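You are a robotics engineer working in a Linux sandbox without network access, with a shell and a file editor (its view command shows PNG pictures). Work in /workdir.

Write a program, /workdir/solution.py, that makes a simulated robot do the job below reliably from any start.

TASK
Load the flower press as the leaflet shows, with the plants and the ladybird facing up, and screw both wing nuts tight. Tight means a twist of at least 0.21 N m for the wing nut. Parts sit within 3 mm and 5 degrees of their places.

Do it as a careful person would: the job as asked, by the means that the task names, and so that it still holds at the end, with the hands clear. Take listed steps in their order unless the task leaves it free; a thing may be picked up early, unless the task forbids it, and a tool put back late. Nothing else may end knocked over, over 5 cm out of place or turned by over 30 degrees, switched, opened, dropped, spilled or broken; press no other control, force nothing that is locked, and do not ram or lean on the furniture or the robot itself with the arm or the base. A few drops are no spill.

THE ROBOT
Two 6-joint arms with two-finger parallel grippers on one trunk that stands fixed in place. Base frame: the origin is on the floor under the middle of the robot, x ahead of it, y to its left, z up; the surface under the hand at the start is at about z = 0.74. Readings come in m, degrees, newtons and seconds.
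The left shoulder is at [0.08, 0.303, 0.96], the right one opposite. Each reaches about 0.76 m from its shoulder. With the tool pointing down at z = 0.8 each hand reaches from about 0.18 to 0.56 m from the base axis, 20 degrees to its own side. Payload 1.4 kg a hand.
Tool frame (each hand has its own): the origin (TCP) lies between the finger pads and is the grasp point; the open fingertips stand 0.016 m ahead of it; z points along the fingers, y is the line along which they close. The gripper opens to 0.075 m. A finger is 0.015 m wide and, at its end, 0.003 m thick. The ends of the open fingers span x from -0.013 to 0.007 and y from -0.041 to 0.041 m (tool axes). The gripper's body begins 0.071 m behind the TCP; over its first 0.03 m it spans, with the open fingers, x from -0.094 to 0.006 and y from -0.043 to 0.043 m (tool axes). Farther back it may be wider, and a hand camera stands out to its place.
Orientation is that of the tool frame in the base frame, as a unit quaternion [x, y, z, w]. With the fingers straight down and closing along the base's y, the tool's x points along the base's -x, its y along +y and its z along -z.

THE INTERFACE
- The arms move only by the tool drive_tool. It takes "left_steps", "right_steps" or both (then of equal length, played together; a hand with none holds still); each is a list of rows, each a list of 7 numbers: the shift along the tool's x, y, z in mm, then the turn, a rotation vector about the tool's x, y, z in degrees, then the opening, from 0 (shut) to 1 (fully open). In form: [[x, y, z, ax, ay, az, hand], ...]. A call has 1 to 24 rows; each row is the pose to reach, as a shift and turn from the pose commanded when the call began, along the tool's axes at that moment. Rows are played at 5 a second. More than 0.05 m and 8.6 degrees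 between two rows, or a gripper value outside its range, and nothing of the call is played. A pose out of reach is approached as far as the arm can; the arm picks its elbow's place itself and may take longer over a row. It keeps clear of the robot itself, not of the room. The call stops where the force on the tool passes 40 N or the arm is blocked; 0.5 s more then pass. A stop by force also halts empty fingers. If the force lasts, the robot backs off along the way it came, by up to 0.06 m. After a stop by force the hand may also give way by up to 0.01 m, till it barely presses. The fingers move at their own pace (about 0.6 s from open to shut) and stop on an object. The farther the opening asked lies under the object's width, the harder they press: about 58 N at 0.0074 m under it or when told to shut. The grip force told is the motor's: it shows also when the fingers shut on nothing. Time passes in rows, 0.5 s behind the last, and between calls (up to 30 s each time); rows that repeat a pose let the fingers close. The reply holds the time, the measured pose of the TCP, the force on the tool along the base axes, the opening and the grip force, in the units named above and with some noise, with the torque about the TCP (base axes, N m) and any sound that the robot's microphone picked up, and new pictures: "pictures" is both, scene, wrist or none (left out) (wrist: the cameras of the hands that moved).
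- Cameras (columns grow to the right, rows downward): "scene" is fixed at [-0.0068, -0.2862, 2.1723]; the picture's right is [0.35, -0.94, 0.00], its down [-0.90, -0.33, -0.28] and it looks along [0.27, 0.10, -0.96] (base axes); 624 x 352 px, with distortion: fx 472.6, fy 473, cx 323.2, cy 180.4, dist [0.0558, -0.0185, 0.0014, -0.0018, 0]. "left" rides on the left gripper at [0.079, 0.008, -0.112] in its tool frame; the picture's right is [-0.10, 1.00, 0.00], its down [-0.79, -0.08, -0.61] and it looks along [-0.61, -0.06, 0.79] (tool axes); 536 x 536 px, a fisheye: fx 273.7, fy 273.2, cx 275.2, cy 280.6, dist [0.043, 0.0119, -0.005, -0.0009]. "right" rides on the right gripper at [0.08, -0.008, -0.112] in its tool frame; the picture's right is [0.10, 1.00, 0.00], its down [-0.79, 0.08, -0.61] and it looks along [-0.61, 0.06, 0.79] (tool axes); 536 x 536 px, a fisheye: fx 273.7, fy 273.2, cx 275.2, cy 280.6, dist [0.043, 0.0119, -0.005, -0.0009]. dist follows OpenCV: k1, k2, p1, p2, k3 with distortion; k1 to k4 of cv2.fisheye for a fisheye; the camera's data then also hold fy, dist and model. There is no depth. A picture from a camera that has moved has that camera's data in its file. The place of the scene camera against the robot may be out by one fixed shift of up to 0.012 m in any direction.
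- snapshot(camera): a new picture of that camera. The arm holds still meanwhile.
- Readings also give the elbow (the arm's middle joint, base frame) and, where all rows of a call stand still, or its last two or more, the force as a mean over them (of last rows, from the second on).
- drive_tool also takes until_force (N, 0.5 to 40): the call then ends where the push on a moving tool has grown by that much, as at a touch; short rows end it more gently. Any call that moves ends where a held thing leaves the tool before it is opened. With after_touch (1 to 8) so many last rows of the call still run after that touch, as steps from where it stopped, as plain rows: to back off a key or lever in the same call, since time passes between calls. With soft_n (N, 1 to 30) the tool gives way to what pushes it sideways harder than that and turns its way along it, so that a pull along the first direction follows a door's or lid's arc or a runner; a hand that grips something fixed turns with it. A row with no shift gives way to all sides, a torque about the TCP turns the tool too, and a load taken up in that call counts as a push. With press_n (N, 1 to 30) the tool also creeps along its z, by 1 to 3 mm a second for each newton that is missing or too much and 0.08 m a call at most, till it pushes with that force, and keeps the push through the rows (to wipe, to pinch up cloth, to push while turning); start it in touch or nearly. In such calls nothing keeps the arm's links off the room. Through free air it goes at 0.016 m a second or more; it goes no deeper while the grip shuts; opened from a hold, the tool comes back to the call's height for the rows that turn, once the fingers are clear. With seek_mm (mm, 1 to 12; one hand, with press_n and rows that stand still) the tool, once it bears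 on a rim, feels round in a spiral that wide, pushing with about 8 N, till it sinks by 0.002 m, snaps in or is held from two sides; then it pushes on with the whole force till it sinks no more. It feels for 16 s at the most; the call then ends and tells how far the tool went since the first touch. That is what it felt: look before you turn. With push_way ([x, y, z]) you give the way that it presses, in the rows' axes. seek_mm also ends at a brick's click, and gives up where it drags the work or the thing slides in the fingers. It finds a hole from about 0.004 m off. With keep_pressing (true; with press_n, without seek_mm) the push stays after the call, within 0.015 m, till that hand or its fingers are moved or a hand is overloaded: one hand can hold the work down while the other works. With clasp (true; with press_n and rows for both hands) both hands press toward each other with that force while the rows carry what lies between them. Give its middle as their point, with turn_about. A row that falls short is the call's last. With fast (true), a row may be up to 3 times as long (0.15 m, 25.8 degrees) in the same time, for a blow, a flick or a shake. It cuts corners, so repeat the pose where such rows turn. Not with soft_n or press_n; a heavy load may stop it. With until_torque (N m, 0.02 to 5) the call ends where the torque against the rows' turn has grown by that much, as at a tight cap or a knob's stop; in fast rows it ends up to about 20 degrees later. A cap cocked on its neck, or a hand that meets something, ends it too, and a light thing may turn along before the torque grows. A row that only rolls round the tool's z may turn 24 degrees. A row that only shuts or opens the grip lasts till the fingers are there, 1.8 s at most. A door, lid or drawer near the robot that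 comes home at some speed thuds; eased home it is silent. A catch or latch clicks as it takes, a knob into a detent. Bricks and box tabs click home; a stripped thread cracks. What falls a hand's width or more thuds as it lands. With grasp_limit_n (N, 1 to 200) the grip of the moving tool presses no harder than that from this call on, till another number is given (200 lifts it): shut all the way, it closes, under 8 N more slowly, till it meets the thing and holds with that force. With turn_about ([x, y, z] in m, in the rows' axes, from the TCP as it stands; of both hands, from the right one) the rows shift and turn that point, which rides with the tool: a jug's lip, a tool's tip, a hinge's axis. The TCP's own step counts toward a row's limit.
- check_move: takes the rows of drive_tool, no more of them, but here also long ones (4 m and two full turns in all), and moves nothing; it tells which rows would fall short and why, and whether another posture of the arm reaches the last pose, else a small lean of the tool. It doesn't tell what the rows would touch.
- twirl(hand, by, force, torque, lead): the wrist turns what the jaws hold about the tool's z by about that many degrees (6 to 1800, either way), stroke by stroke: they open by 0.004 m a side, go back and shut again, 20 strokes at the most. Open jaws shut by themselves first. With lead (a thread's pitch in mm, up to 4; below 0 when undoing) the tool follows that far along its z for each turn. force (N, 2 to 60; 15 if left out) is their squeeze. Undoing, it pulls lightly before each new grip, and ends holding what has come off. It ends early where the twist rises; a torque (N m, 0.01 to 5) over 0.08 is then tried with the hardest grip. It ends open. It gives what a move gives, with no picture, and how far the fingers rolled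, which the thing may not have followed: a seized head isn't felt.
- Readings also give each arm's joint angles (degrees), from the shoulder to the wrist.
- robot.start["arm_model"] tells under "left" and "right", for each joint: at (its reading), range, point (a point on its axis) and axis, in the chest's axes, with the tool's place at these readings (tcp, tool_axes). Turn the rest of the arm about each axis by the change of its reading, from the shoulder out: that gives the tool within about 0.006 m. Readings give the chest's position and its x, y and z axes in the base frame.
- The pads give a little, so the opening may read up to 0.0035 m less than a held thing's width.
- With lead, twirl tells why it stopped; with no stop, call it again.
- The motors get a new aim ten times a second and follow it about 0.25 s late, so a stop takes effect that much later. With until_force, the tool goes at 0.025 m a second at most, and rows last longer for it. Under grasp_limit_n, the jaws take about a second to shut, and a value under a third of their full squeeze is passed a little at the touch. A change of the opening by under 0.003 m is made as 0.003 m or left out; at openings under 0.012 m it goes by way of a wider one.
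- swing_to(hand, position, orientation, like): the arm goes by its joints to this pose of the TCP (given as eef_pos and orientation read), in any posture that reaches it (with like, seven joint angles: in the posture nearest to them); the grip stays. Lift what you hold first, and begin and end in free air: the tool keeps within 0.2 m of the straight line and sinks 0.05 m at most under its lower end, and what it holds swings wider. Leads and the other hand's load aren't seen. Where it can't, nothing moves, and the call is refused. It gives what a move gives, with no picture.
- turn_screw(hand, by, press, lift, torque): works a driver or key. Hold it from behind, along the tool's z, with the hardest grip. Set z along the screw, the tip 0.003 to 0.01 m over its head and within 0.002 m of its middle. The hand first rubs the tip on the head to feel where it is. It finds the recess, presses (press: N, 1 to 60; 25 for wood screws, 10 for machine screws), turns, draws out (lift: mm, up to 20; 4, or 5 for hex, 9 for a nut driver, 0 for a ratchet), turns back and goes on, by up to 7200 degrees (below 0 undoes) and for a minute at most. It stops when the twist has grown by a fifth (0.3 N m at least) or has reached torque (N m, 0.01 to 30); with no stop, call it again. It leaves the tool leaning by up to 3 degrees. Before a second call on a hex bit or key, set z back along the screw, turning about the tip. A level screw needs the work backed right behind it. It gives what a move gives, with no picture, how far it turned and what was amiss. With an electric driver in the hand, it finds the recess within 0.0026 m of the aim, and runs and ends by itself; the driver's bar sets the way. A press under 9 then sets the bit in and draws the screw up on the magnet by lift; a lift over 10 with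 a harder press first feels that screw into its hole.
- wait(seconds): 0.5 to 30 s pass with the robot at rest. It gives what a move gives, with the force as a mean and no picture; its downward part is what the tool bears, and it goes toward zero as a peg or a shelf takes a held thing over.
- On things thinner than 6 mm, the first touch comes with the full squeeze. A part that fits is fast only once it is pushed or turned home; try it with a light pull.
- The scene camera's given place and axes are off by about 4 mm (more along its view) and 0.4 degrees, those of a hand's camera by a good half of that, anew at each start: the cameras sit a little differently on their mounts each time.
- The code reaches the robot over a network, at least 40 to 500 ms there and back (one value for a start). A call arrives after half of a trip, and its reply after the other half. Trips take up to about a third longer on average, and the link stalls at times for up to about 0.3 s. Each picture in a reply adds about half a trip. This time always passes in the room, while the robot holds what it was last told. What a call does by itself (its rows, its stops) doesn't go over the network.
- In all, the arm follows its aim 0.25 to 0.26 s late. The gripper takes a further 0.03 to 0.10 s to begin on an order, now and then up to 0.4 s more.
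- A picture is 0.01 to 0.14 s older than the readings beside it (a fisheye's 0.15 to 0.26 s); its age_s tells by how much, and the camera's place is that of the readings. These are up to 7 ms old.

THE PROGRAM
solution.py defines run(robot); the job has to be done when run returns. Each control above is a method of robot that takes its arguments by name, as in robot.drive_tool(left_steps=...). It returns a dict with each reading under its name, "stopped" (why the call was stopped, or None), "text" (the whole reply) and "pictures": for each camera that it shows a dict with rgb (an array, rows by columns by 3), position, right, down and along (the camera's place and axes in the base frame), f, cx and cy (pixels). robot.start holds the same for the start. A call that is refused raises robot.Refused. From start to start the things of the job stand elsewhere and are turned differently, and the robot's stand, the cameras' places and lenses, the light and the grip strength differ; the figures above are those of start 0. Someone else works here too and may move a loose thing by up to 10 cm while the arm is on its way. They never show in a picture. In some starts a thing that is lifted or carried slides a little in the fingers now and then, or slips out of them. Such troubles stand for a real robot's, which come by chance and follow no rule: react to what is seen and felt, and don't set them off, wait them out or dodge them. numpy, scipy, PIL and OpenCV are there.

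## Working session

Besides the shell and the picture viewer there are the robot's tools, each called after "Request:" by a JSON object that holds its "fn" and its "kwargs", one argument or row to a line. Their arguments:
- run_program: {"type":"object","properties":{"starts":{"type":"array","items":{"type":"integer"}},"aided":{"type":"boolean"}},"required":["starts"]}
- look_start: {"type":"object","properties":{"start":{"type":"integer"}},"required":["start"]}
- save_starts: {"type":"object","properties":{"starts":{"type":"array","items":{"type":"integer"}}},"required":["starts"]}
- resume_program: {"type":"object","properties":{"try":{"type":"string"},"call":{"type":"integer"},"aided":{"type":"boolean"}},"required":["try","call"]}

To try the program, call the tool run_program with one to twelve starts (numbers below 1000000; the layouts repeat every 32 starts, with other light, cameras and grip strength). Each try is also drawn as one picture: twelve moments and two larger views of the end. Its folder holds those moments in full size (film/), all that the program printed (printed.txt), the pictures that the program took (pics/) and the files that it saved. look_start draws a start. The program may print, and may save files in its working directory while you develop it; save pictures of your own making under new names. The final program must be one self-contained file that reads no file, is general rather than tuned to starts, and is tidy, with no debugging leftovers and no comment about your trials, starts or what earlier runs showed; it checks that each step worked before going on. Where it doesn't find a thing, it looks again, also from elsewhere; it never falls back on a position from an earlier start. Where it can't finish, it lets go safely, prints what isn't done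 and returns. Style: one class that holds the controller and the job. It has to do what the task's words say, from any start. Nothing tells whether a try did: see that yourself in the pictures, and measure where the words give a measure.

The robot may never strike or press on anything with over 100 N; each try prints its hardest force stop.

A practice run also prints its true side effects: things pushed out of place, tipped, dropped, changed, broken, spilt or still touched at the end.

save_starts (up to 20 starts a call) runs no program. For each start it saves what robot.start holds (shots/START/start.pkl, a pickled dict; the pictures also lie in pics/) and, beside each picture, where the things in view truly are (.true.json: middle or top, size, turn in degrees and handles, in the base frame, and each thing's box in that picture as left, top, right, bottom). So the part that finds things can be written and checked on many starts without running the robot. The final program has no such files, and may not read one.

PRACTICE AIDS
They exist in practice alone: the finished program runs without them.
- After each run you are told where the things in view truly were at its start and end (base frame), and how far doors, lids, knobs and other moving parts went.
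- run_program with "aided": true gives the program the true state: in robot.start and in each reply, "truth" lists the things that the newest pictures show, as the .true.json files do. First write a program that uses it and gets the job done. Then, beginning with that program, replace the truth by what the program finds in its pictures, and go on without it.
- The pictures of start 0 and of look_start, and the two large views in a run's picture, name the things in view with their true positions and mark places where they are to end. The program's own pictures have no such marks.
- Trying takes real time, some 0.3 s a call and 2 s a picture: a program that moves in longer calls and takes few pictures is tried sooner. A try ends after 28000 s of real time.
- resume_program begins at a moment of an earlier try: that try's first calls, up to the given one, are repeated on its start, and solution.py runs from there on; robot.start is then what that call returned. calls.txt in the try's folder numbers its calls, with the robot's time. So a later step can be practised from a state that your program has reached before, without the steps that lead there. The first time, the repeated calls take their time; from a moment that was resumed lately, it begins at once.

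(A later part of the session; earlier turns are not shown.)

View /workdir/view/a.jpg

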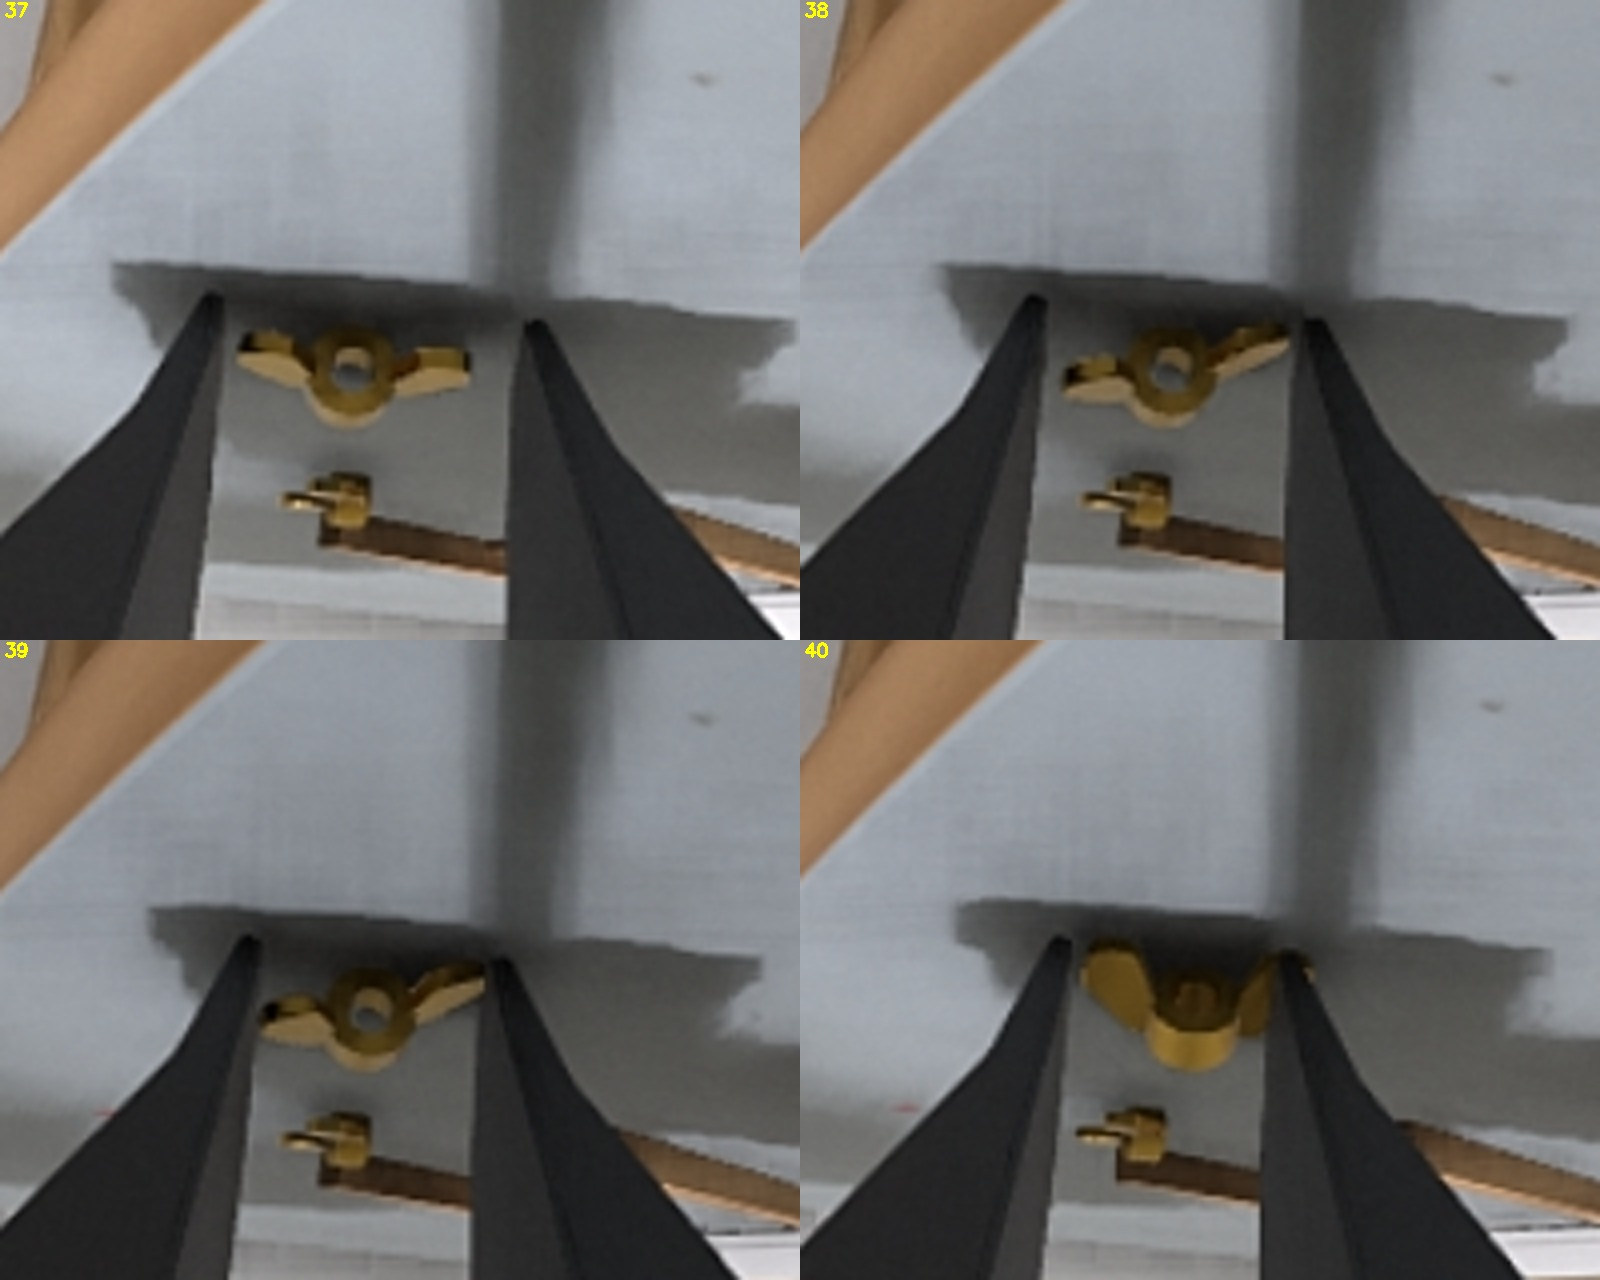

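```bash
cd /workdir && wc -l src/* && cat src/a_geometry.py src/b_vision.py
```

```text
   201 src/a_geometry.py
   418 src/b_vision.py
   452 src/c_control.py
    62 src/d_survey.py
   324 src/e_sheets.py
   200 src/f_nuts.py
   327 src/g_screw.py
  1984 total
"""Loads the flower press with the right hand and screws its two wing nuts tight.

The hand's camera finds every part. Its pictures also calibrate the arm, whose readings are
several degrees off, and every step is checked in a new picture before the next one begins.
Lengths are in metres, angles in degrees, poses are 4 x 4 matrices in the base frame.
"""
import itertools
from types import SimpleNamespace

import cv2
import numpy as np
from scipy.spatial.transform import Rotation

# The parts. A slab's frame lies in the middle of its underside, with x through both holes.
TABLE = 0.74
LENGTH, WIDTH = 0.165, 0.054
HOLE_X, HOLE_RADIUS = 0.068, 0.00375
BOLT_RADIUS, BOLT_TOP, STACK_FOOT = 0.003, 0.045, 0.014
REST_HEIGHT = 0.012
THICKNESS = {"base": 0.012, "daisy": 0.003, "fern": 0.003, "card": 0.004, "ladybird": 0.009}
LEAFLET = ("daisy", "card", "fern", "card", "ladybird")
NAMES = {"base": "press", "daisy": "daisy blotter", "fern": "fern blotter", "card": "corrugated card",
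         "ladybird": "ladybird board"}
# Points of the table to look at: x, y, distance, turn of the hand, lean of the hand.
SURVEY = ((0.40, -0.30, 0.32, 0, 0), (0.44, -0.50, 0.30, -30, 10), (0.52, -0.30, 0.32, 0, 20),
          (0.46, -0.08, 0.30, 30, 10), (0.36, -0.28, 0.30, 70, 0), (0.36, -0.32, 0.30, -70, 0))
# Colours as (log R/G, log B/G) against the grey table.
COLOUR = {"base": (0.29, -0.354), "daisy": (-0.18, 0.14), "fern": (0.285, 0.04),
          "card": (0.215, -0.245), "ladybird": (0.158, -0.295)}
COLOUR_SPREAD = 0.17
# The round leaves printed on the ladybird board, with the ladybird's head toward -x.
LEAVES, LEAF_RADIUS = [(-0.04827 + 0.01986 * k, -0.0141 * (-1) ** k) for k in range(6)], 0.0056
# A wing nut's frame lies under its hub, with x along the wings. WING is one wing's outline in x and z.
HUB_RADIUS, HUB_HEIGHT, WING_SPAN, WING_GRIP = 0.00668, 0.0082, 0.032, 0.013
WING = np.array([(6, 0.8), (9.4, 2.2), (15.9, 10.55), (15.6, 15.2), (14.1, 17.3), (11, 17.4), (8.7, 16.4), (5, 8.3)]) / 1000
NUT_PARTS = [np.array([(HUB_RADIUS * np.cos(a), HUB_RADIUS * np.sin(a), z)
                       for a in np.arange(16) * np.pi / 8 for z in (0, HUB_HEIGHT)]),
             *(np.array([(side * x, y, z) for x, z in WING for y in (-0.0011, 0.0011)]) for side in (-1, 1))]
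NUT_POINTS, NUT_MIDDLE = np.concatenate(NUT_PARTS), np.array([0, 0, 0.009])

# The right arm.
ARM_FOOT = np.array([0.06, -0.3, 0.96])
WRIST_TO_TCP = np.array([0.044, 0.0, 0.1663])
JOINT_LOW = np.array([-148.0, -88.0, 20.0, -88.0, 2.0, -118.0])
JOINT_HIGH = np.array([173.0, 118.0, 175.0, 88.0, 178.0, 118.0])
FLANGE = np.array([[0.0, 0, 1], [0, 1, 0], [-1, 0, 0]])
DOWN = np.diag([-1.0, 1, -1])
FULL_OPENING = 0.075
FINGERTIP = 0.016
SHEET_OPENING, SHEET_SQUEEZE = 0.067, 15
NUT_OPENING, NUT_SQUEEZE = 0.048, 40
STROKE_OPENING, STROKE_SQUEEZE = 0.044, 60
# Pressing down on a nut keeps the press from turning with it: forces in N, the twist asked for in N m.
RUN_PRESS, TIGHT_PRESS, TIGHT = 18, 29, 0.21
# Leaning by this much puts the wrist right over a nut, so that the arm stays still while the hand turns.
SCREW_LEAN = -15
# The joints' stiffness in N m per degree.
STIFFNESS = np.array([1.4, 1.4, 1.4, 0.7, 0.175, 0.175])


# ---------------------------------------------------------------- poses and kinematics

def rot(axis, angle):
    c, s = np.cos(np.radians(angle)), np.sin(np.radians(angle))
    if axis == "x":
        return np.array([[1, 0, 0], [0, c, -s], [0, s, c]])
    if axis == "y":
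        return np.array([[c, 0, s], [0, 1, 0], [-s, 0, c]])
    return np.array([[c, -s, 0], [s, c, 0], [0, 0, 1]])


def pose(rotation=None, position=(0, 0, 0)):
    T = np.eye(4)
    if rotation is not None:
        T[:3, :3] = rotation
    T[:3, 3] = position
    return T


def shift(x=0.0, y=0.0, z=0.0):
    return pose(None, (x, y, z))


def inverse(T):
    return pose(T[:3, :3].T, -T[:3, :3].T @ T[:3, 3])


def transform(T, points):
    return np.asarray(points) @ T[:3, :3].T + T[:3, 3]


def twist(x):
    """The pose for a rotation vector in radians followed by a shift."""
    return pose(cv2.Rodrigues(np.array(x[:3], float))[0], x[3:])


def untwist(T):
    return np.r_[Rotation.from_matrix(T[:3, :3]).as_rotvec(), T[:3, 3]]


def heading(T):
    return np.degrees(np.arctan2(T[1, 0], T[0, 0]))


def bearing(point):
    return np.degrees(np.arctan2(point[1] - ARM_FOOT[1], point[0] - ARM_FOOT[0]))


def tilt(T):
    return np.degrees(np.arccos(np.clip(T[2, 2], -1, 1)))


def wrap(angle, period=360.0):
    return (angle + period / 2) % period - period / 2


def arm_points(q):
    """Shoulder, elbow, forearm end and wrist centre, and the tool's pose, at joint angles q."""
    plane = rot("z", q[0])
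    forearm = q[1] + q[2] - 90
    shoulder = ARM_FOOT + plane @ [0.02, 0, 0]
    elbow = shoulder + plane @ rot("y", q[1]) @ [0, 0, 0.264]
    end = elbow + plane @ rot("y", forearm) @ [0.245, 0, 0.06]
    last = plane @ rot("y", forearm + q[3])
    wrist = end + 0.074 * last[:, 0]
    R = last @ rot("z", 90 - q[4]) @ rot("x", q[5]) @ FLANGE
    return (shoulder, elbow, end, wrist), pose(R, wrist + R @ WRIST_TO_TCP)


def forward(q):
    return arm_points(q)[1]


def backward(T):
    """The joint angles of a tool pose, or None where it is too far away."""
    w = T[:3, 3] - T[:3, :3] @ WRIST_TO_TCP - ARM_FOOT
    q1 = np.degrees(np.arctan2(w[1], w[0]))
    M = rot("z", -q1) @ T[:3, :3] @ FLANGE.T
    pitch = np.degrees(np.arctan2(-M[2, 0], M[0, 0]))
    lean = np.degrees(np.arcsin(np.clip(M[1, 0], -1, 1)))
    N = rot("z", -lean) @ rot("y", -pitch) @ M
    r = np.hypot(w[0], w[1]) - 0.02 - 0.074 * np.cos(np.radians(pitch))
    z = w[2] + 0.074 * np.sin(np.radians(pitch))
    upper, lower = 0.264, np.hypot(0.245, 0.06)
    cosine = (r * r + z * z - upper ** 2 - lower ** 2) / (2 * upper * lower)
    if abs(cosine) > 1:
        return None
    bend = np.arccos(cosine)
    q2 = np.degrees(np.arctan2(r, z) - np.arctan2(lower * np.sin(bend), upper + lower * cosine))
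    q3 = np.degrees(bend + np.arctan2(0.06, 0.245))
    q6 = np.degrees(np.arctan2(N[2, 1], N[1, 1]))
    return np.array([q1, q2, q3, pitch - (q2 + q3 - 90), 90 - lean, q6])


def joint_margin(q):
    return -99.0 if q is None else min((q - JOINT_LOW).min(), (JOINT_HIGH - q).min())


def gravity_torques(q):
    """Roughly what the arm's weight puts on each joint, in N m."""
    (shoulder, elbow, end, wrist), T = arm_points(q)
    side = rot("z", q[0])[:, 1]
    lean_axis = np.cross(side, wrist - end) / 0.074
    masses = ((1.0, (shoulder + elbow) / 2), (1.0, (elbow + end) / 2),
              (0.45, 0.3 * end + 0.7 * wrist), (1.0, wrist + 0.048 * T[:3, 2]))
    torques = np.zeros(6)
    for j, (point, axis) in enumerate(((shoulder, side), (elbow, side), (end, side), (wrist, lean_axis))):
        lever = sum(mass * (centre - point) for mass, centre in masses[j:])
        torques[j + 1] = 9.81 * (lever[0] * axis[1] - lever[1] * axis[0])
    return torques


def jacobian(function, x, step, columns=None):
    """A function's value and its numerical derivative."""
    value = function(x)
    J = np.zeros((len(value), len(x)))
    for k in range(len(x)) if columns is None else columns:
        moved = x.copy()
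        moved[k] += step
        J[:, k] = (function(moved) - value) / step
    return value, J


def read_tool(reply):
    return pose(Rotation.from_quat(reply["right_orientation"]).as_matrix(), reply["right_eef_pos"])


def read_joints(reply):
    """The joint angles that agree best with all the rounded readings of a reply."""
    told, tool = np.delete(reply["right_joint angles"], 2), read_tool(reply)

    def misfit(q):
        points, T = arm_points(q)
        error = untwist(inverse(tool) @ T)
        return np.r_[(q - told) / 0.04, error[:3] / 7e-4, error[3:] / 7e-5,
                     (points[1] - reply["right_elbow"]) / 2e-4]

    error, J = jacobian(misfit, told, 1e-3)
    return told - np.linalg.lstsq(J, error, rcond=None)[0]


# ---------------------------------------------------------------- pictures

def project(view, points):
    """The pixels of points given in the fisheye camera's frame."""
    radius = np.hypot(points[..., 0], points[..., 1])
    angle = np.arctan2(radius, points[..., 2])
    a2, k = angle * angle, view.dist
    scale = angle * (1 + a2 * (k[0] + a2 * (k[1] + a2 * (k[2] + a2 * k[3])))) / np.maximum(radius, 1e-12)
    return points[..., :2] * scale[..., None] * view.focal + view.centre


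def sample(image, pixels, mode=cv2.INTER_LINEAR, border=0):
    pixels = np.asarray(pixels, np.float32)
    grid = pixels.reshape(-1, pixels.shape[-2], 2)
    values = cv2.remap(image, grid[..., 0], grid[..., 1], mode,
                       borderMode=cv2.BORDER_CONSTANT, borderValue=border)
    return values.reshape(pixels.shape[:-1] + image.shape[2:])


def is_hidden(view, pixels):
    return sample(view.hidden, pixels, cv2.INTER_NEAREST, 1) > 0


def hide(view, corners, margin):
    """Marks the pixels of a convex body, given by its corners in the camera's frame, as hidden."""
    share = np.linspace(0, 1, 9)[:, None, None, None]
    points = corners[None, :, None] * share + corners[None, None, :] * (1 - share)
    outline = cv2.convexHull(np.round(project(view, points.reshape(-1, 3))).astype(np.int32))
    cv2.fillConvexPoly(view.hidden, outline, 1)
    cv2.polylines(view.hidden, [outline], True, 1, 2 * margin + 1)


def make_view(picture, mount, opening):
    """A picture with its colours and with the pixels that the hand itself covers."""
    rgb = np.asarray(picture["rgb"], np.float32)
    smooth = np.log(cv2.GaussianBlur(rgb, (0, 0), 1.0) + 6)
    view = SimpleNamespace(
        focal=np.array([picture["f"], picture["fy"]]), centre=np.array([picture["cx"], picture["cy"]]),
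        dist=np.array(picture["dist"]), image=cv2.GaussianBlur(rgb, (0, 0), 0.6),
        colour=np.ascontiguousarray(smooth[..., ::2] - smooth[..., 1:2]))
    rows, columns = np.mgrid[:rgb.shape[0], :rgb.shape[1]]
    across, down = (columns - view.centre[0]) / view.focal[0], (rows - view.centre[1]) / view.focal[1]
    view.hidden = ((np.hypot(across, down) > 1.067) | ((down > 0.32) & (abs(across) < 0.62))).astype(np.uint8)
    finger = np.array([(0.001, 0, 0.016), (-0.008, 0, 0.016), (0.001, 0.004, 0.016), (0.006, 0, -0.005),
                       (-0.085, 0, -0.066), (0.006, 0, -0.066), (0.006, 0.028, -0.066),
                       (0.006, 0.022, -0.045), (0.006, 0.008, -0.01)]) + [0, opening / 2, 0]
    for side in (-1, 1):
        hide(view, transform(inverse(mount), finger * [1, side, 1]), 5)
    return view


def plan_view(view, height, centre, size, pitch):
    """The picture laid out on a level plane: grid points, their pixels, and which are seen."""
    xs, ys = (c + np.arange(-s / 2, s / 2, pitch) for c, s in zip(centre, size))
    points = np.dstack([*np.meshgrid(xs, ys), np.full((len(ys), len(xs)), height)])
    pixels = project(view, transform(inverse(view.camera), points))
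    rays = points - view.camera[:3, 3]
    steep = np.hypot(rays[..., 0], rays[..., 1]) < -2.2 * rays[..., 2]
    return points, pixels, steep & ~is_hidden(view, pixels)


def table_grey(view, fallback):
    """The table's colour in this picture: the commonest colour that is nearly grey."""
    _, pixels, seen = plan_view(view, TABLE, (0.5, -0.3), (0.5, 0.7), 0.005)
    colours = sample(view.colour, pixels)[seen]
    grey = np.array(fallback, float)
    for reach in (0.16, 0.1, 0.06):
        near = np.linalg.norm(colours - grey, axis=1) < reach
        if near.sum() < 100:
            break
        grey = np.median(colours[near], axis=0)
    return grey


def slab_candidates(view, target):
    """Rough poses of slab-sized rectangles of a target colour, or of any colour, each with its colour."""
    pitch = 0.003
    points, pixels, seen = plan_view(view, TABLE + 0.014, (0.48, -0.29), (0.72, 0.96), pitch)
    colours = sample(view.colour, pixels) - view.grey
    coloured = np.linalg.norm(colours, axis=2) > 0.12
    if target is not None:
        coloured &= np.linalg.norm(colours - target, axis=2) < 0.11
    coloured = coloured.astype(np.float32)
    coloured = cv2.morphologyEx(coloured, cv2.MORPH_CLOSE, np.ones((3, 3), np.uint8))
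    signed = ((2 * coloured - 1) * seen).astype(np.float32)
    xs, ys = np.meshgrid(*[np.arange(-35, 36) * pitch] * 2)
    angles = np.arange(-180, 0, 5)
    scores = []
    for angle in angles:
        c, s = np.cos(np.radians(angle)), np.sin(np.radians(angle))
        outside = np.maximum(abs(c * xs + s * ys) - LENGTH / 2, abs(c * ys - s * xs) - WIDTH / 2)
        inner, rim = outside < -0.003, (outside > 0.005) & (outside < 0.016)
        kernel = (inner / inner.sum() - rim / rim.sum()) / 2
        scores.append(cv2.filter2D(signed, -1, kernel.astype(np.float32), borderType=cv2.BORDER_CONSTANT))
    best, which = np.max(scores, axis=0), np.argmax(scores, axis=0)
    found = []
    while best.max() > 0.4 and len(found) < 8:
        at = np.unravel_index(best.argmax(), best.shape)
        T = pose(rot("z", angles[which[at]]), (*points[at][:2], TABLE))
        local = abs(transform(inverse(T), points))
        inner = (local[..., 0] < LENGTH / 2 - 0.008) & (local[..., 1] < WIDTH / 2 - 0.005) & seen
        best[(local[..., 0] < 0.1) & (local[..., 1] < 0.03)] = 0
        if inner.sum() > 100:
            found.append((T, main_colour(colours[inner])))
    return found


def main_colour(colours):
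    centre = np.median(colours, axis=0)
    for _ in range(2):
        distance = np.linalg.norm(colours - centre, axis=1)
        centre = np.median(colours[distance <= np.median(distance)], axis=0)
    return centre


def straight_edge(a, b, outward, count, sigma):
    a, b = np.array(a, float), np.array(b, float)
    share = (np.arange(count)[:, None] + 0.5) / count
    along = (b - a) / np.linalg.norm(b - a)
    return np.c_[a + share * (b - a), np.tile([*along, *outward, sigma], (count, 1))]


def round_edge(centre, radius, angles, sigma):
    c, s, zero = np.cos(angles), np.sin(angles), 0 * angles
    return np.c_[centre + radius * np.c_[c, s, zero], -s, c, zero, c, s, zero, zero + sigma]


def slab_outline(eye, bottom, top, fine, focal):
    """Edge points of a slab as seen from eye: rows of point, tangent, outward normal, pixel sigma."""
    corners = np.array([[1, -1], [1, 1], [-1, 1], [-1, -1]]) * [LENGTH / 2, WIDTH / 2]
    edges = []
    for a, b in zip(corners, np.roll(corners, -1, axis=0)):
        length = np.linalg.norm(b - a)
        along = (b - a) / length
        outward = np.array([along[1], -along[0], 0])
        facing = (eye[:2] - a) @ outward[:2]
        side_pixels = (focal * facing * (top - bottom) / np.hypot(facing, eye[2] - top)
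                       / np.linalg.norm(eye - [*(a + b) / 2, top]))
        if facing <= 0:
            levels = [(top, 0.3)]
        elif not fine:
            levels = [(max(bottom, 0), 0.5)]
        elif bottom < 0 and side_pixels < 3.5:
            levels = [(top, 0.3 + side_pixels)]
        elif bottom < 0:
            levels = [(top, 1.5), (bottom, 1.5)]
        elif side_pixels < 3.5:
            levels = [((bottom + top) / 2, 0.3 + side_pixels)]
        else:
            levels = [(bottom, 0.6), (top, 0.45)]
        for z, sigma in levels:
            edges.append(straight_edge([*(a + 0.002 * along), z], [*(b - 0.002 * along), z],
                                       outward, int(length / 0.004), sigma))
    return edges


def hole_outlines(top):
    return [round_edge((x, 0, top), HOLE_RADIUS, np.arange(14) * np.pi / 7, 0.25) for x in (-HOLE_X, HOLE_X)]


def leaf_outlines(top, facing):
    inward = np.array([1, 1, 1, 1, 1, 1, -1, -1, -1, 1])
    return [round_edge((facing * x, facing * y, top), LEAF_RADIUS, np.arange(18) * np.pi / 9, 0.25) * inward
            for x, y in LEAVES]


def bolt_outline(eye, x, bottom):
    toward = eye[:2] - [x, 0]
    bearing, distance = np.arctan2(toward[1], toward[0]), np.linalg.norm(toward)
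    top = BOLT_TOP - 0.0008
    count = int(min(8, distance * (top - bottom) / (eye[2] - bottom) / 0.0015))
    if count < 1 or distance < 2 * BOLT_RADIUS:
        return [round_edge((x, 0, top), BOLT_RADIUS, np.arange(12) * np.pi / 6, 0.3)]
    edges = [round_edge((x, 0, top), BOLT_RADIUS, bearing + np.pi + np.linspace(-1.3, 1.3, 7), 0.3)]
    for side in (-1, 1):
        angle = bearing + side * np.arccos(BOLT_RADIUS / distance)
        outward = np.array([np.cos(angle), np.sin(angle), 0])
        foot = [x, 0, 0] + BOLT_RADIUS * outward
        edges.append(straight_edge(foot + [0, 0, bottom + 0.002], foot + [0, 0, top], outward, count, 0.3))
    return edges


def find_edges(view, T, edges, reach, likeness):
    """Looks across each model edge for the nearest strong edge: its pixel, normal and weight."""
    points = transform(T, edges[:, :3])
    pixels = project(view, points)
    along = project(view, transform(T, edges[:, :3] + 1e-4 * edges[:, 3:6])) - pixels
    along /= np.linalg.norm(along, axis=1, keepdims=True) + 1e-12
    normal = along[:, ::-1] * [-1, 1]
    outward = project(view, transform(T, edges[:, :3] + 1e-4 * edges[:, 6:9])) - pixels
    normal *= np.where((outward * normal).sum(1) < 0, -1, 1)[:, None]
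    step = 0.25 if likeness is None else 0.5
    offsets = np.arange(-reach, reach + 0.01, step)
    probes = pixels[:, None] + offsets[None, :, None] * normal[:, None]
    if likeness is None:
        change = sum(side * sample(view.image, probes + (0.6 * side * normal + k * along)[:, None], cv2.INTER_CUBIC)
                     for side in (-1, 1) for k in (-0.5, 0.5)) / 2
        light = change.mean(2, keepdims=True)
        strength = np.linalg.norm(0.5 * light + 2 * (change - light), axis=2)
    else:
        strength = 20 * sum(-np.sign(k) * sample(likeness, probes + (k * normal)[:, None])
                            for k in (-2.5, -1, 1, 2.5))
    hidden = is_hidden(view, probes)
    peak = np.zeros(strength.shape, bool)
    peak[:, 1:-1] = (strength[:, 1:-1] >= strength[:, :-2]) & (strength[:, 1:-1] > strength[:, 2:])
    merit = np.where(peak & ~hidden, strength, 0) * np.exp(-0.5 * (offsets / (0.8 * reach)) ** 2)
    rows, k = np.arange(len(edges)), np.clip(merit.argmax(1), 1, len(offsets) - 2)
    before, at, after = strength[rows, k - 1], strength[rows, k], strength[rows, k + 1]
    offset = offsets[k] + step * np.clip((before - after) / np.minimum(2 * (before - 2 * at + after), -1e-6), -0.5, 0.5)
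    seen = ~hidden[:, len(offsets) // 2] & (points[:, 2] > 0)
    weight = np.where(seen & (merit[rows, k] > 0), at * at / (at * at + 36), 0)
    return pixels + offset[:, None] * normal, normal, weight, seen


def fit_edges(view, prior, doubt, model, likeness, reaches):
    """Fits a body's pose in the camera's frame to its edges, first by colour, then finely.

    doubt is the covariance of the prior pose, model gives the edges as seen from an eye.
    """
    T, trust = prior.copy(), np.linalg.inv(doubt)
    for reach, fine in [(reach, False) for reach in reaches] + [(2.5, True), (2, True), (1.5, True)]:
        edges = np.concatenate(model(inverse(T)[:3, 3], fine))
        found, normal, weight, seen = find_edges(view, T, edges, reach, None if fine else likeness)
        sigma = edges[:, 9] if fine else np.ones(len(edges))
        for scale in (3, 3, 1.5, 1.5, 1.5):
            points = transform(T, edges[:, :3])
            pixels = project(view, points)
            slope = np.stack([((project(view, points + 1e-5 * axis) - pixels) * normal).sum(1) / 1e-5
                              for axis in T[:3, :3].T], axis=1)
            J = np.c_[np.cross(edges[:, :3], slope), slope]
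            error = ((found - pixels) * normal).sum(1)
            width = scale * (sigma if fine else max(0.7, reach / 5))
            weighted = J.T * (weight / (1 + (error / width) ** 2) / (2 * sigma) ** 2)
            information = weighted @ J
            T = T @ twist(np.linalg.solve(information + trust, weighted @ error - trust @ untwist(inverse(prior) @ T)))
    good = (weight > 0.3) & (abs(error) < np.maximum(0.7, sigma))
    expected = seen & ((weight > 0.3) | (sigma < 1.5))
    return SimpleNamespace(pose=T, information=information, edges=edges, good=good, seen=seen,
                           score=good.sum() / max(expected.sum(), 0.7 * seen.sum(), 1))


def face_colour(view, T, height):
    """The main colour of a slab's top and the share that a pattern covers, or None where too little shows."""
    xs, ys = np.meshgrid(np.linspace(-0.075, 0.075, 31), np.linspace(-0.022, 0.022, 9))
    points = transform(T, np.dstack([xs, ys, np.full(xs.shape, height)]))
    pixels = project(view, points)
    seen = ~is_hidden(view, pixels) & (points[..., 2] > 0)
    if seen.sum() < 40:
        return None
    colours = sample(view.colour, pixels)[seen] - view.grey
    colour = main_colour(colours)
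    return colour, (abs(colours[:, 0] - colour[0]) > 0.25).mean()


def colour_likeness(view, colour):
    distance = ((view.colour - view.grey - colour) ** 2).sum(2) / (0.45 ** 2 * (colour @ colour))
    return np.exp(-0.5 * distance).astype(np.float32)


def mark_brass(view):
    """Adds to a view how much each pixel looks like brass, whether dull or washed out by glare."""
    red, blue = np.moveaxis(view.colour - view.grey, 2, 0)
    hue = red / np.maximum(-blue, 0.1)
    dull = np.clip((-blue - 0.28) / 0.27, 0, 1) * np.clip((0.27 - abs(hue - 0.32)) / 0.12, 0, 1)
    r, g, b = np.moveaxis(view.image, 2, 0)
    glare = np.clip((r - 225) / 15, 0, 1) * np.clip((g - b - 8) / 12, 0, 1) * np.clip((0.5 * (g - b) - (r - g)) / 6, 0, 1)
    view.brass = np.maximum(dull, glare).astype(np.float32)
    view.brass_border, view.shown_border = np.pad(view.brass, 200), np.pad(1 - view.hidden, 200)


def nut_outline(eye, fine=True):
    """Edge points of a wing nut's silhouette as seen from eye."""
    sight = (NUT_MIDDLE - eye) / np.linalg.norm(NUT_MIDDLE - eye)
    across = np.linalg.svd(sight[None])[2][1:]

    def flatten(points):
        return (1000 * (points - eye) @ across.T / ((points - eye) @ sight)[:, None]).astype(np.float32)

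    hulls = [part[cv2.convexHull(flatten(part), returnPoints=False)[:, 0]] for part in NUT_PARTS]
    edges = []
    for hull in hulls:
        sides = np.roll(hull, -1, axis=0) - hull
        lengths = np.linalg.norm(np.cross(sides, sight), axis=1) + 1e-9
        marks = np.arange(0.0005, lengths.sum(), 0.001)
        k = np.searchsorted(np.cumsum(lengths), marks)
        points = hull[k] + sides[k] * (1 - (np.cumsum(lengths)[k] - marks) / lengths[k])[:, None]
        along = sides[k] / np.linalg.norm(sides[k], axis=1, keepdims=True)
        outward = np.cross(along, sight)
        outward *= np.sign(((points - hull.mean(0)) * outward).sum(1))[:, None]
        others = [flatten(other) for other in hulls if other is not hull]
        free = [all(cv2.pointPolygonTest(other, tuple(map(float, u)), True) < -2 for other in others)
                for u in flatten(points)]
        edges.append(np.c_[points, along, outward, np.full(len(k), 0.45)][free])
    return edges


def nut_rests():
    """The ways in which a wing nut can lie on a table, as poses about its middle."""
    rests = []
    for tipped, roll, turns in ((0, 0, 180), (90, -18, 360), (90, 0, 360), (90, 18, 360), (121, 0, 360), (180, 0, 180)):
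        for angle in range(0, turns, 12):
            R = rot("z", angle) @ rot("x", tipped) @ rot("z", roll)
            rests.append(pose(R, [*-(R @ NUT_MIDDLE)[:2], -(NUT_POINTS @ R[2]).min()]))
    return rests


NUT_RESTS = nut_rests()


def nut_match(view, T, slide=False):
    """How well a nut at T, in the camera's frame, covers the brass round it, and by how many pixels it is off."""
    parts = [project(view, transform(T, part)) for part in NUT_PARTS]
    corner = np.round(parts[0].mean(0)).astype(int) - 64
    size = np.ptp(np.concatenate(parts), axis=0).max()

    def draw(offset):
        mask = np.zeros((128, 128), np.uint8)
        for part in parts:
            cv2.fillConvexPoly(mask, cv2.convexHull(np.round((part + offset - corner) * 16).astype(np.int32)), 1, shift=4)
        return mask

    window = np.s_[corner[1] + 200:corner[1] + 328, corner[0] + 200:corner[0] + 328]
    brass, shown = view.brass_border[window], view.shown_border[window]
    if brass.shape != (128, 128):
        return 0.0, np.zeros(2)
    mask, offset = draw(0) * shown, np.zeros(2)
    near = brass * cv2.dilate(mask, np.ones((int(size / 5) * 2 + 1,) * 2, np.uint8)) * shown
    if slide and mask.any() and near.any():
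        centres = [np.array([m["m10"], m["m01"]]) / m["m00"] for m in map(cv2.moments, (near, mask))]
        offset = centres[0] - centres[1]
        mask = draw(offset) * shown
    both = (near * mask).sum()
    return both / max(near.sum() + mask.sum() - both, 1), offset


def ray(view, pixel):
    """The direction of a pixel in the camera's frame."""
    flat = (pixel - view.centre) / view.focal
    angles = np.linspace(0, 1.4, 50)
    radii = angles * np.polyval([*view.dist[::-1], 1], angles ** 2)
    angle = np.interp(np.linalg.norm(flat), radii, angles)
    return np.array([*flat * np.sin(angle) / max(np.linalg.norm(flat), 1e-9), np.cos(angle)])


def fit_nut(view, T, doubt, reaches=(4, 3)):
    """Fits a nut near the pose T in the camera's frame; doubt is about the nut's middle."""
    lever = np.eye(6)
    lever[3, 1], lever[4, 0] = -NUT_MIDDLE[2], NUT_MIDDLE[2]
    fit = fit_edges(view, T, lever @ doubt @ lever.T, nut_outline, view.brass, reaches)
    fit.match = nut_match(view, fit.pose)[0]
    return fit


def brass_spots(view, level):
    """Where nut-sized patches of brass would lie if they lay on a level plane."""
    mask = cv2.morphologyEx((view.brass > 0.4).astype(np.uint8), cv2.MORPH_CLOSE, np.ones((5, 5), np.uint8))
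    _, _, stats, centres = cv2.connectedComponentsWithStats(mask * (1 - view.hidden))
    eye, spots = view.camera[:3, 3], []
    for stat, centre in zip(stats[1:], centres[1:]):
        way = view.camera[:3, :3] @ ray(view, centre)
        distance = (level + 0.008 - eye[2]) / min(way[2], -0.01)
        scale = distance / view.focal[0]
        if (distance < (0.42 if way[2] < -0.45 else 0.18) and 6e-5 < stat[4] * scale ** 2 < 6e-4
                and 0.013 < stat[2:4].max() * scale < 0.05):
            spots.append(eye + distance * way)
    return spots


def lying_nut(view, spot):
    """Fits a nut whose middle is near a spot, trying every way in which it can lie."""
    to_camera, guesses = inverse(view.camera), []
    scale = np.linalg.norm(spot - view.camera[:3, 3]) / view.focal[0]
    slope = jacobian(lambda xy: project(view, transform(to_camera, [*xy, spot[2]])), spot[:2].copy(), scale)[1]
    for rest in NUT_RESTS:
        T = shift(*spot - [0, 0, 0.008]) @ rest
        score, offset = nut_match(view, to_camera @ T, slide=True)
        guesses.append((score, shift(*np.linalg.solve(slope, offset)) @ T))
    fits = []
    for _, T in sorted(guesses, key=lambda guess: -guess[0])[:5]:
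        axes = np.kron(np.eye(2), T[:3, :3].T)
        doubt = axes @ pose_doubt([2, 2, 12], [0.003, 0.003, 0.001]) @ axes.T
        doubt[2, 2] += np.radians(8) ** 2
        fits.append(fit_nut(view, to_camera @ T, doubt, (3,)))
    return max(fits, key=lambda fit: fit.match + 0.5 * fit.score)


def pose_doubt(turn, move):
    return np.diag(np.r_[np.radians(turn) * np.ones(3), move * np.ones(3)] ** 2)


def slab_points(count, margin=0.0):
    """Points along the long edges and the middle line of a slab's underside."""
    return np.array([(x, y, 0) for x in np.linspace(-1, 1, count) * (LENGTH / 2 + margin)
                     for y in np.linspace(-1, 1, 3) * (WIDTH / 2 + margin)])


def hand_points(opening, count=9):
    """Points on the hand's surface in the tool's frame."""
    share = np.linspace(0, 1, count)[:, None] ** 2
    lines = []
    for side in (-1, 1):
        for inner, outer in ((0, 0), (0.004, 0.026)):
            a, b = side * (opening / 2 + inner), side * (opening / 2 + outer)
            lines += [((0.001, a, FINGERTIP), (0.008, b, -0.066)), ((-0.008, a, FINGERTIP), (-0.088, b, -0.066))]
    for x, y, z in ((-0.094, 0.05, -0.071), (0.008, 0.05, -0.071), (-0.094, 0.05, -0.11), (0.05, 0.03, -0.085),
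                    (0.075, 0.025, -0.09), (0.1, 0.025, -0.11), (0.105, 0.025, -0.135)):
        lines += [((x, 0, z), (x, -y, z)), ((x, 0, z), (x, y, z))]
    return np.concatenate([np.array(a) + share * np.subtract(b, a) for a, b in lines])


def box_distance(box, points):
    """The distance of points from a box that stands on the table, given as pose, half sizes and top."""
    T, half_length, half_width, top = box
    local = transform(inverse(T), points)
    gaps = np.c_[abs(local[:, 0]) - half_length, abs(local[:, 1]) - half_width, points[:, 2] - top]
    return np.linalg.norm(np.maximum(gaps, 0), axis=1) + np.minimum(gaps.max(1), 0)
```

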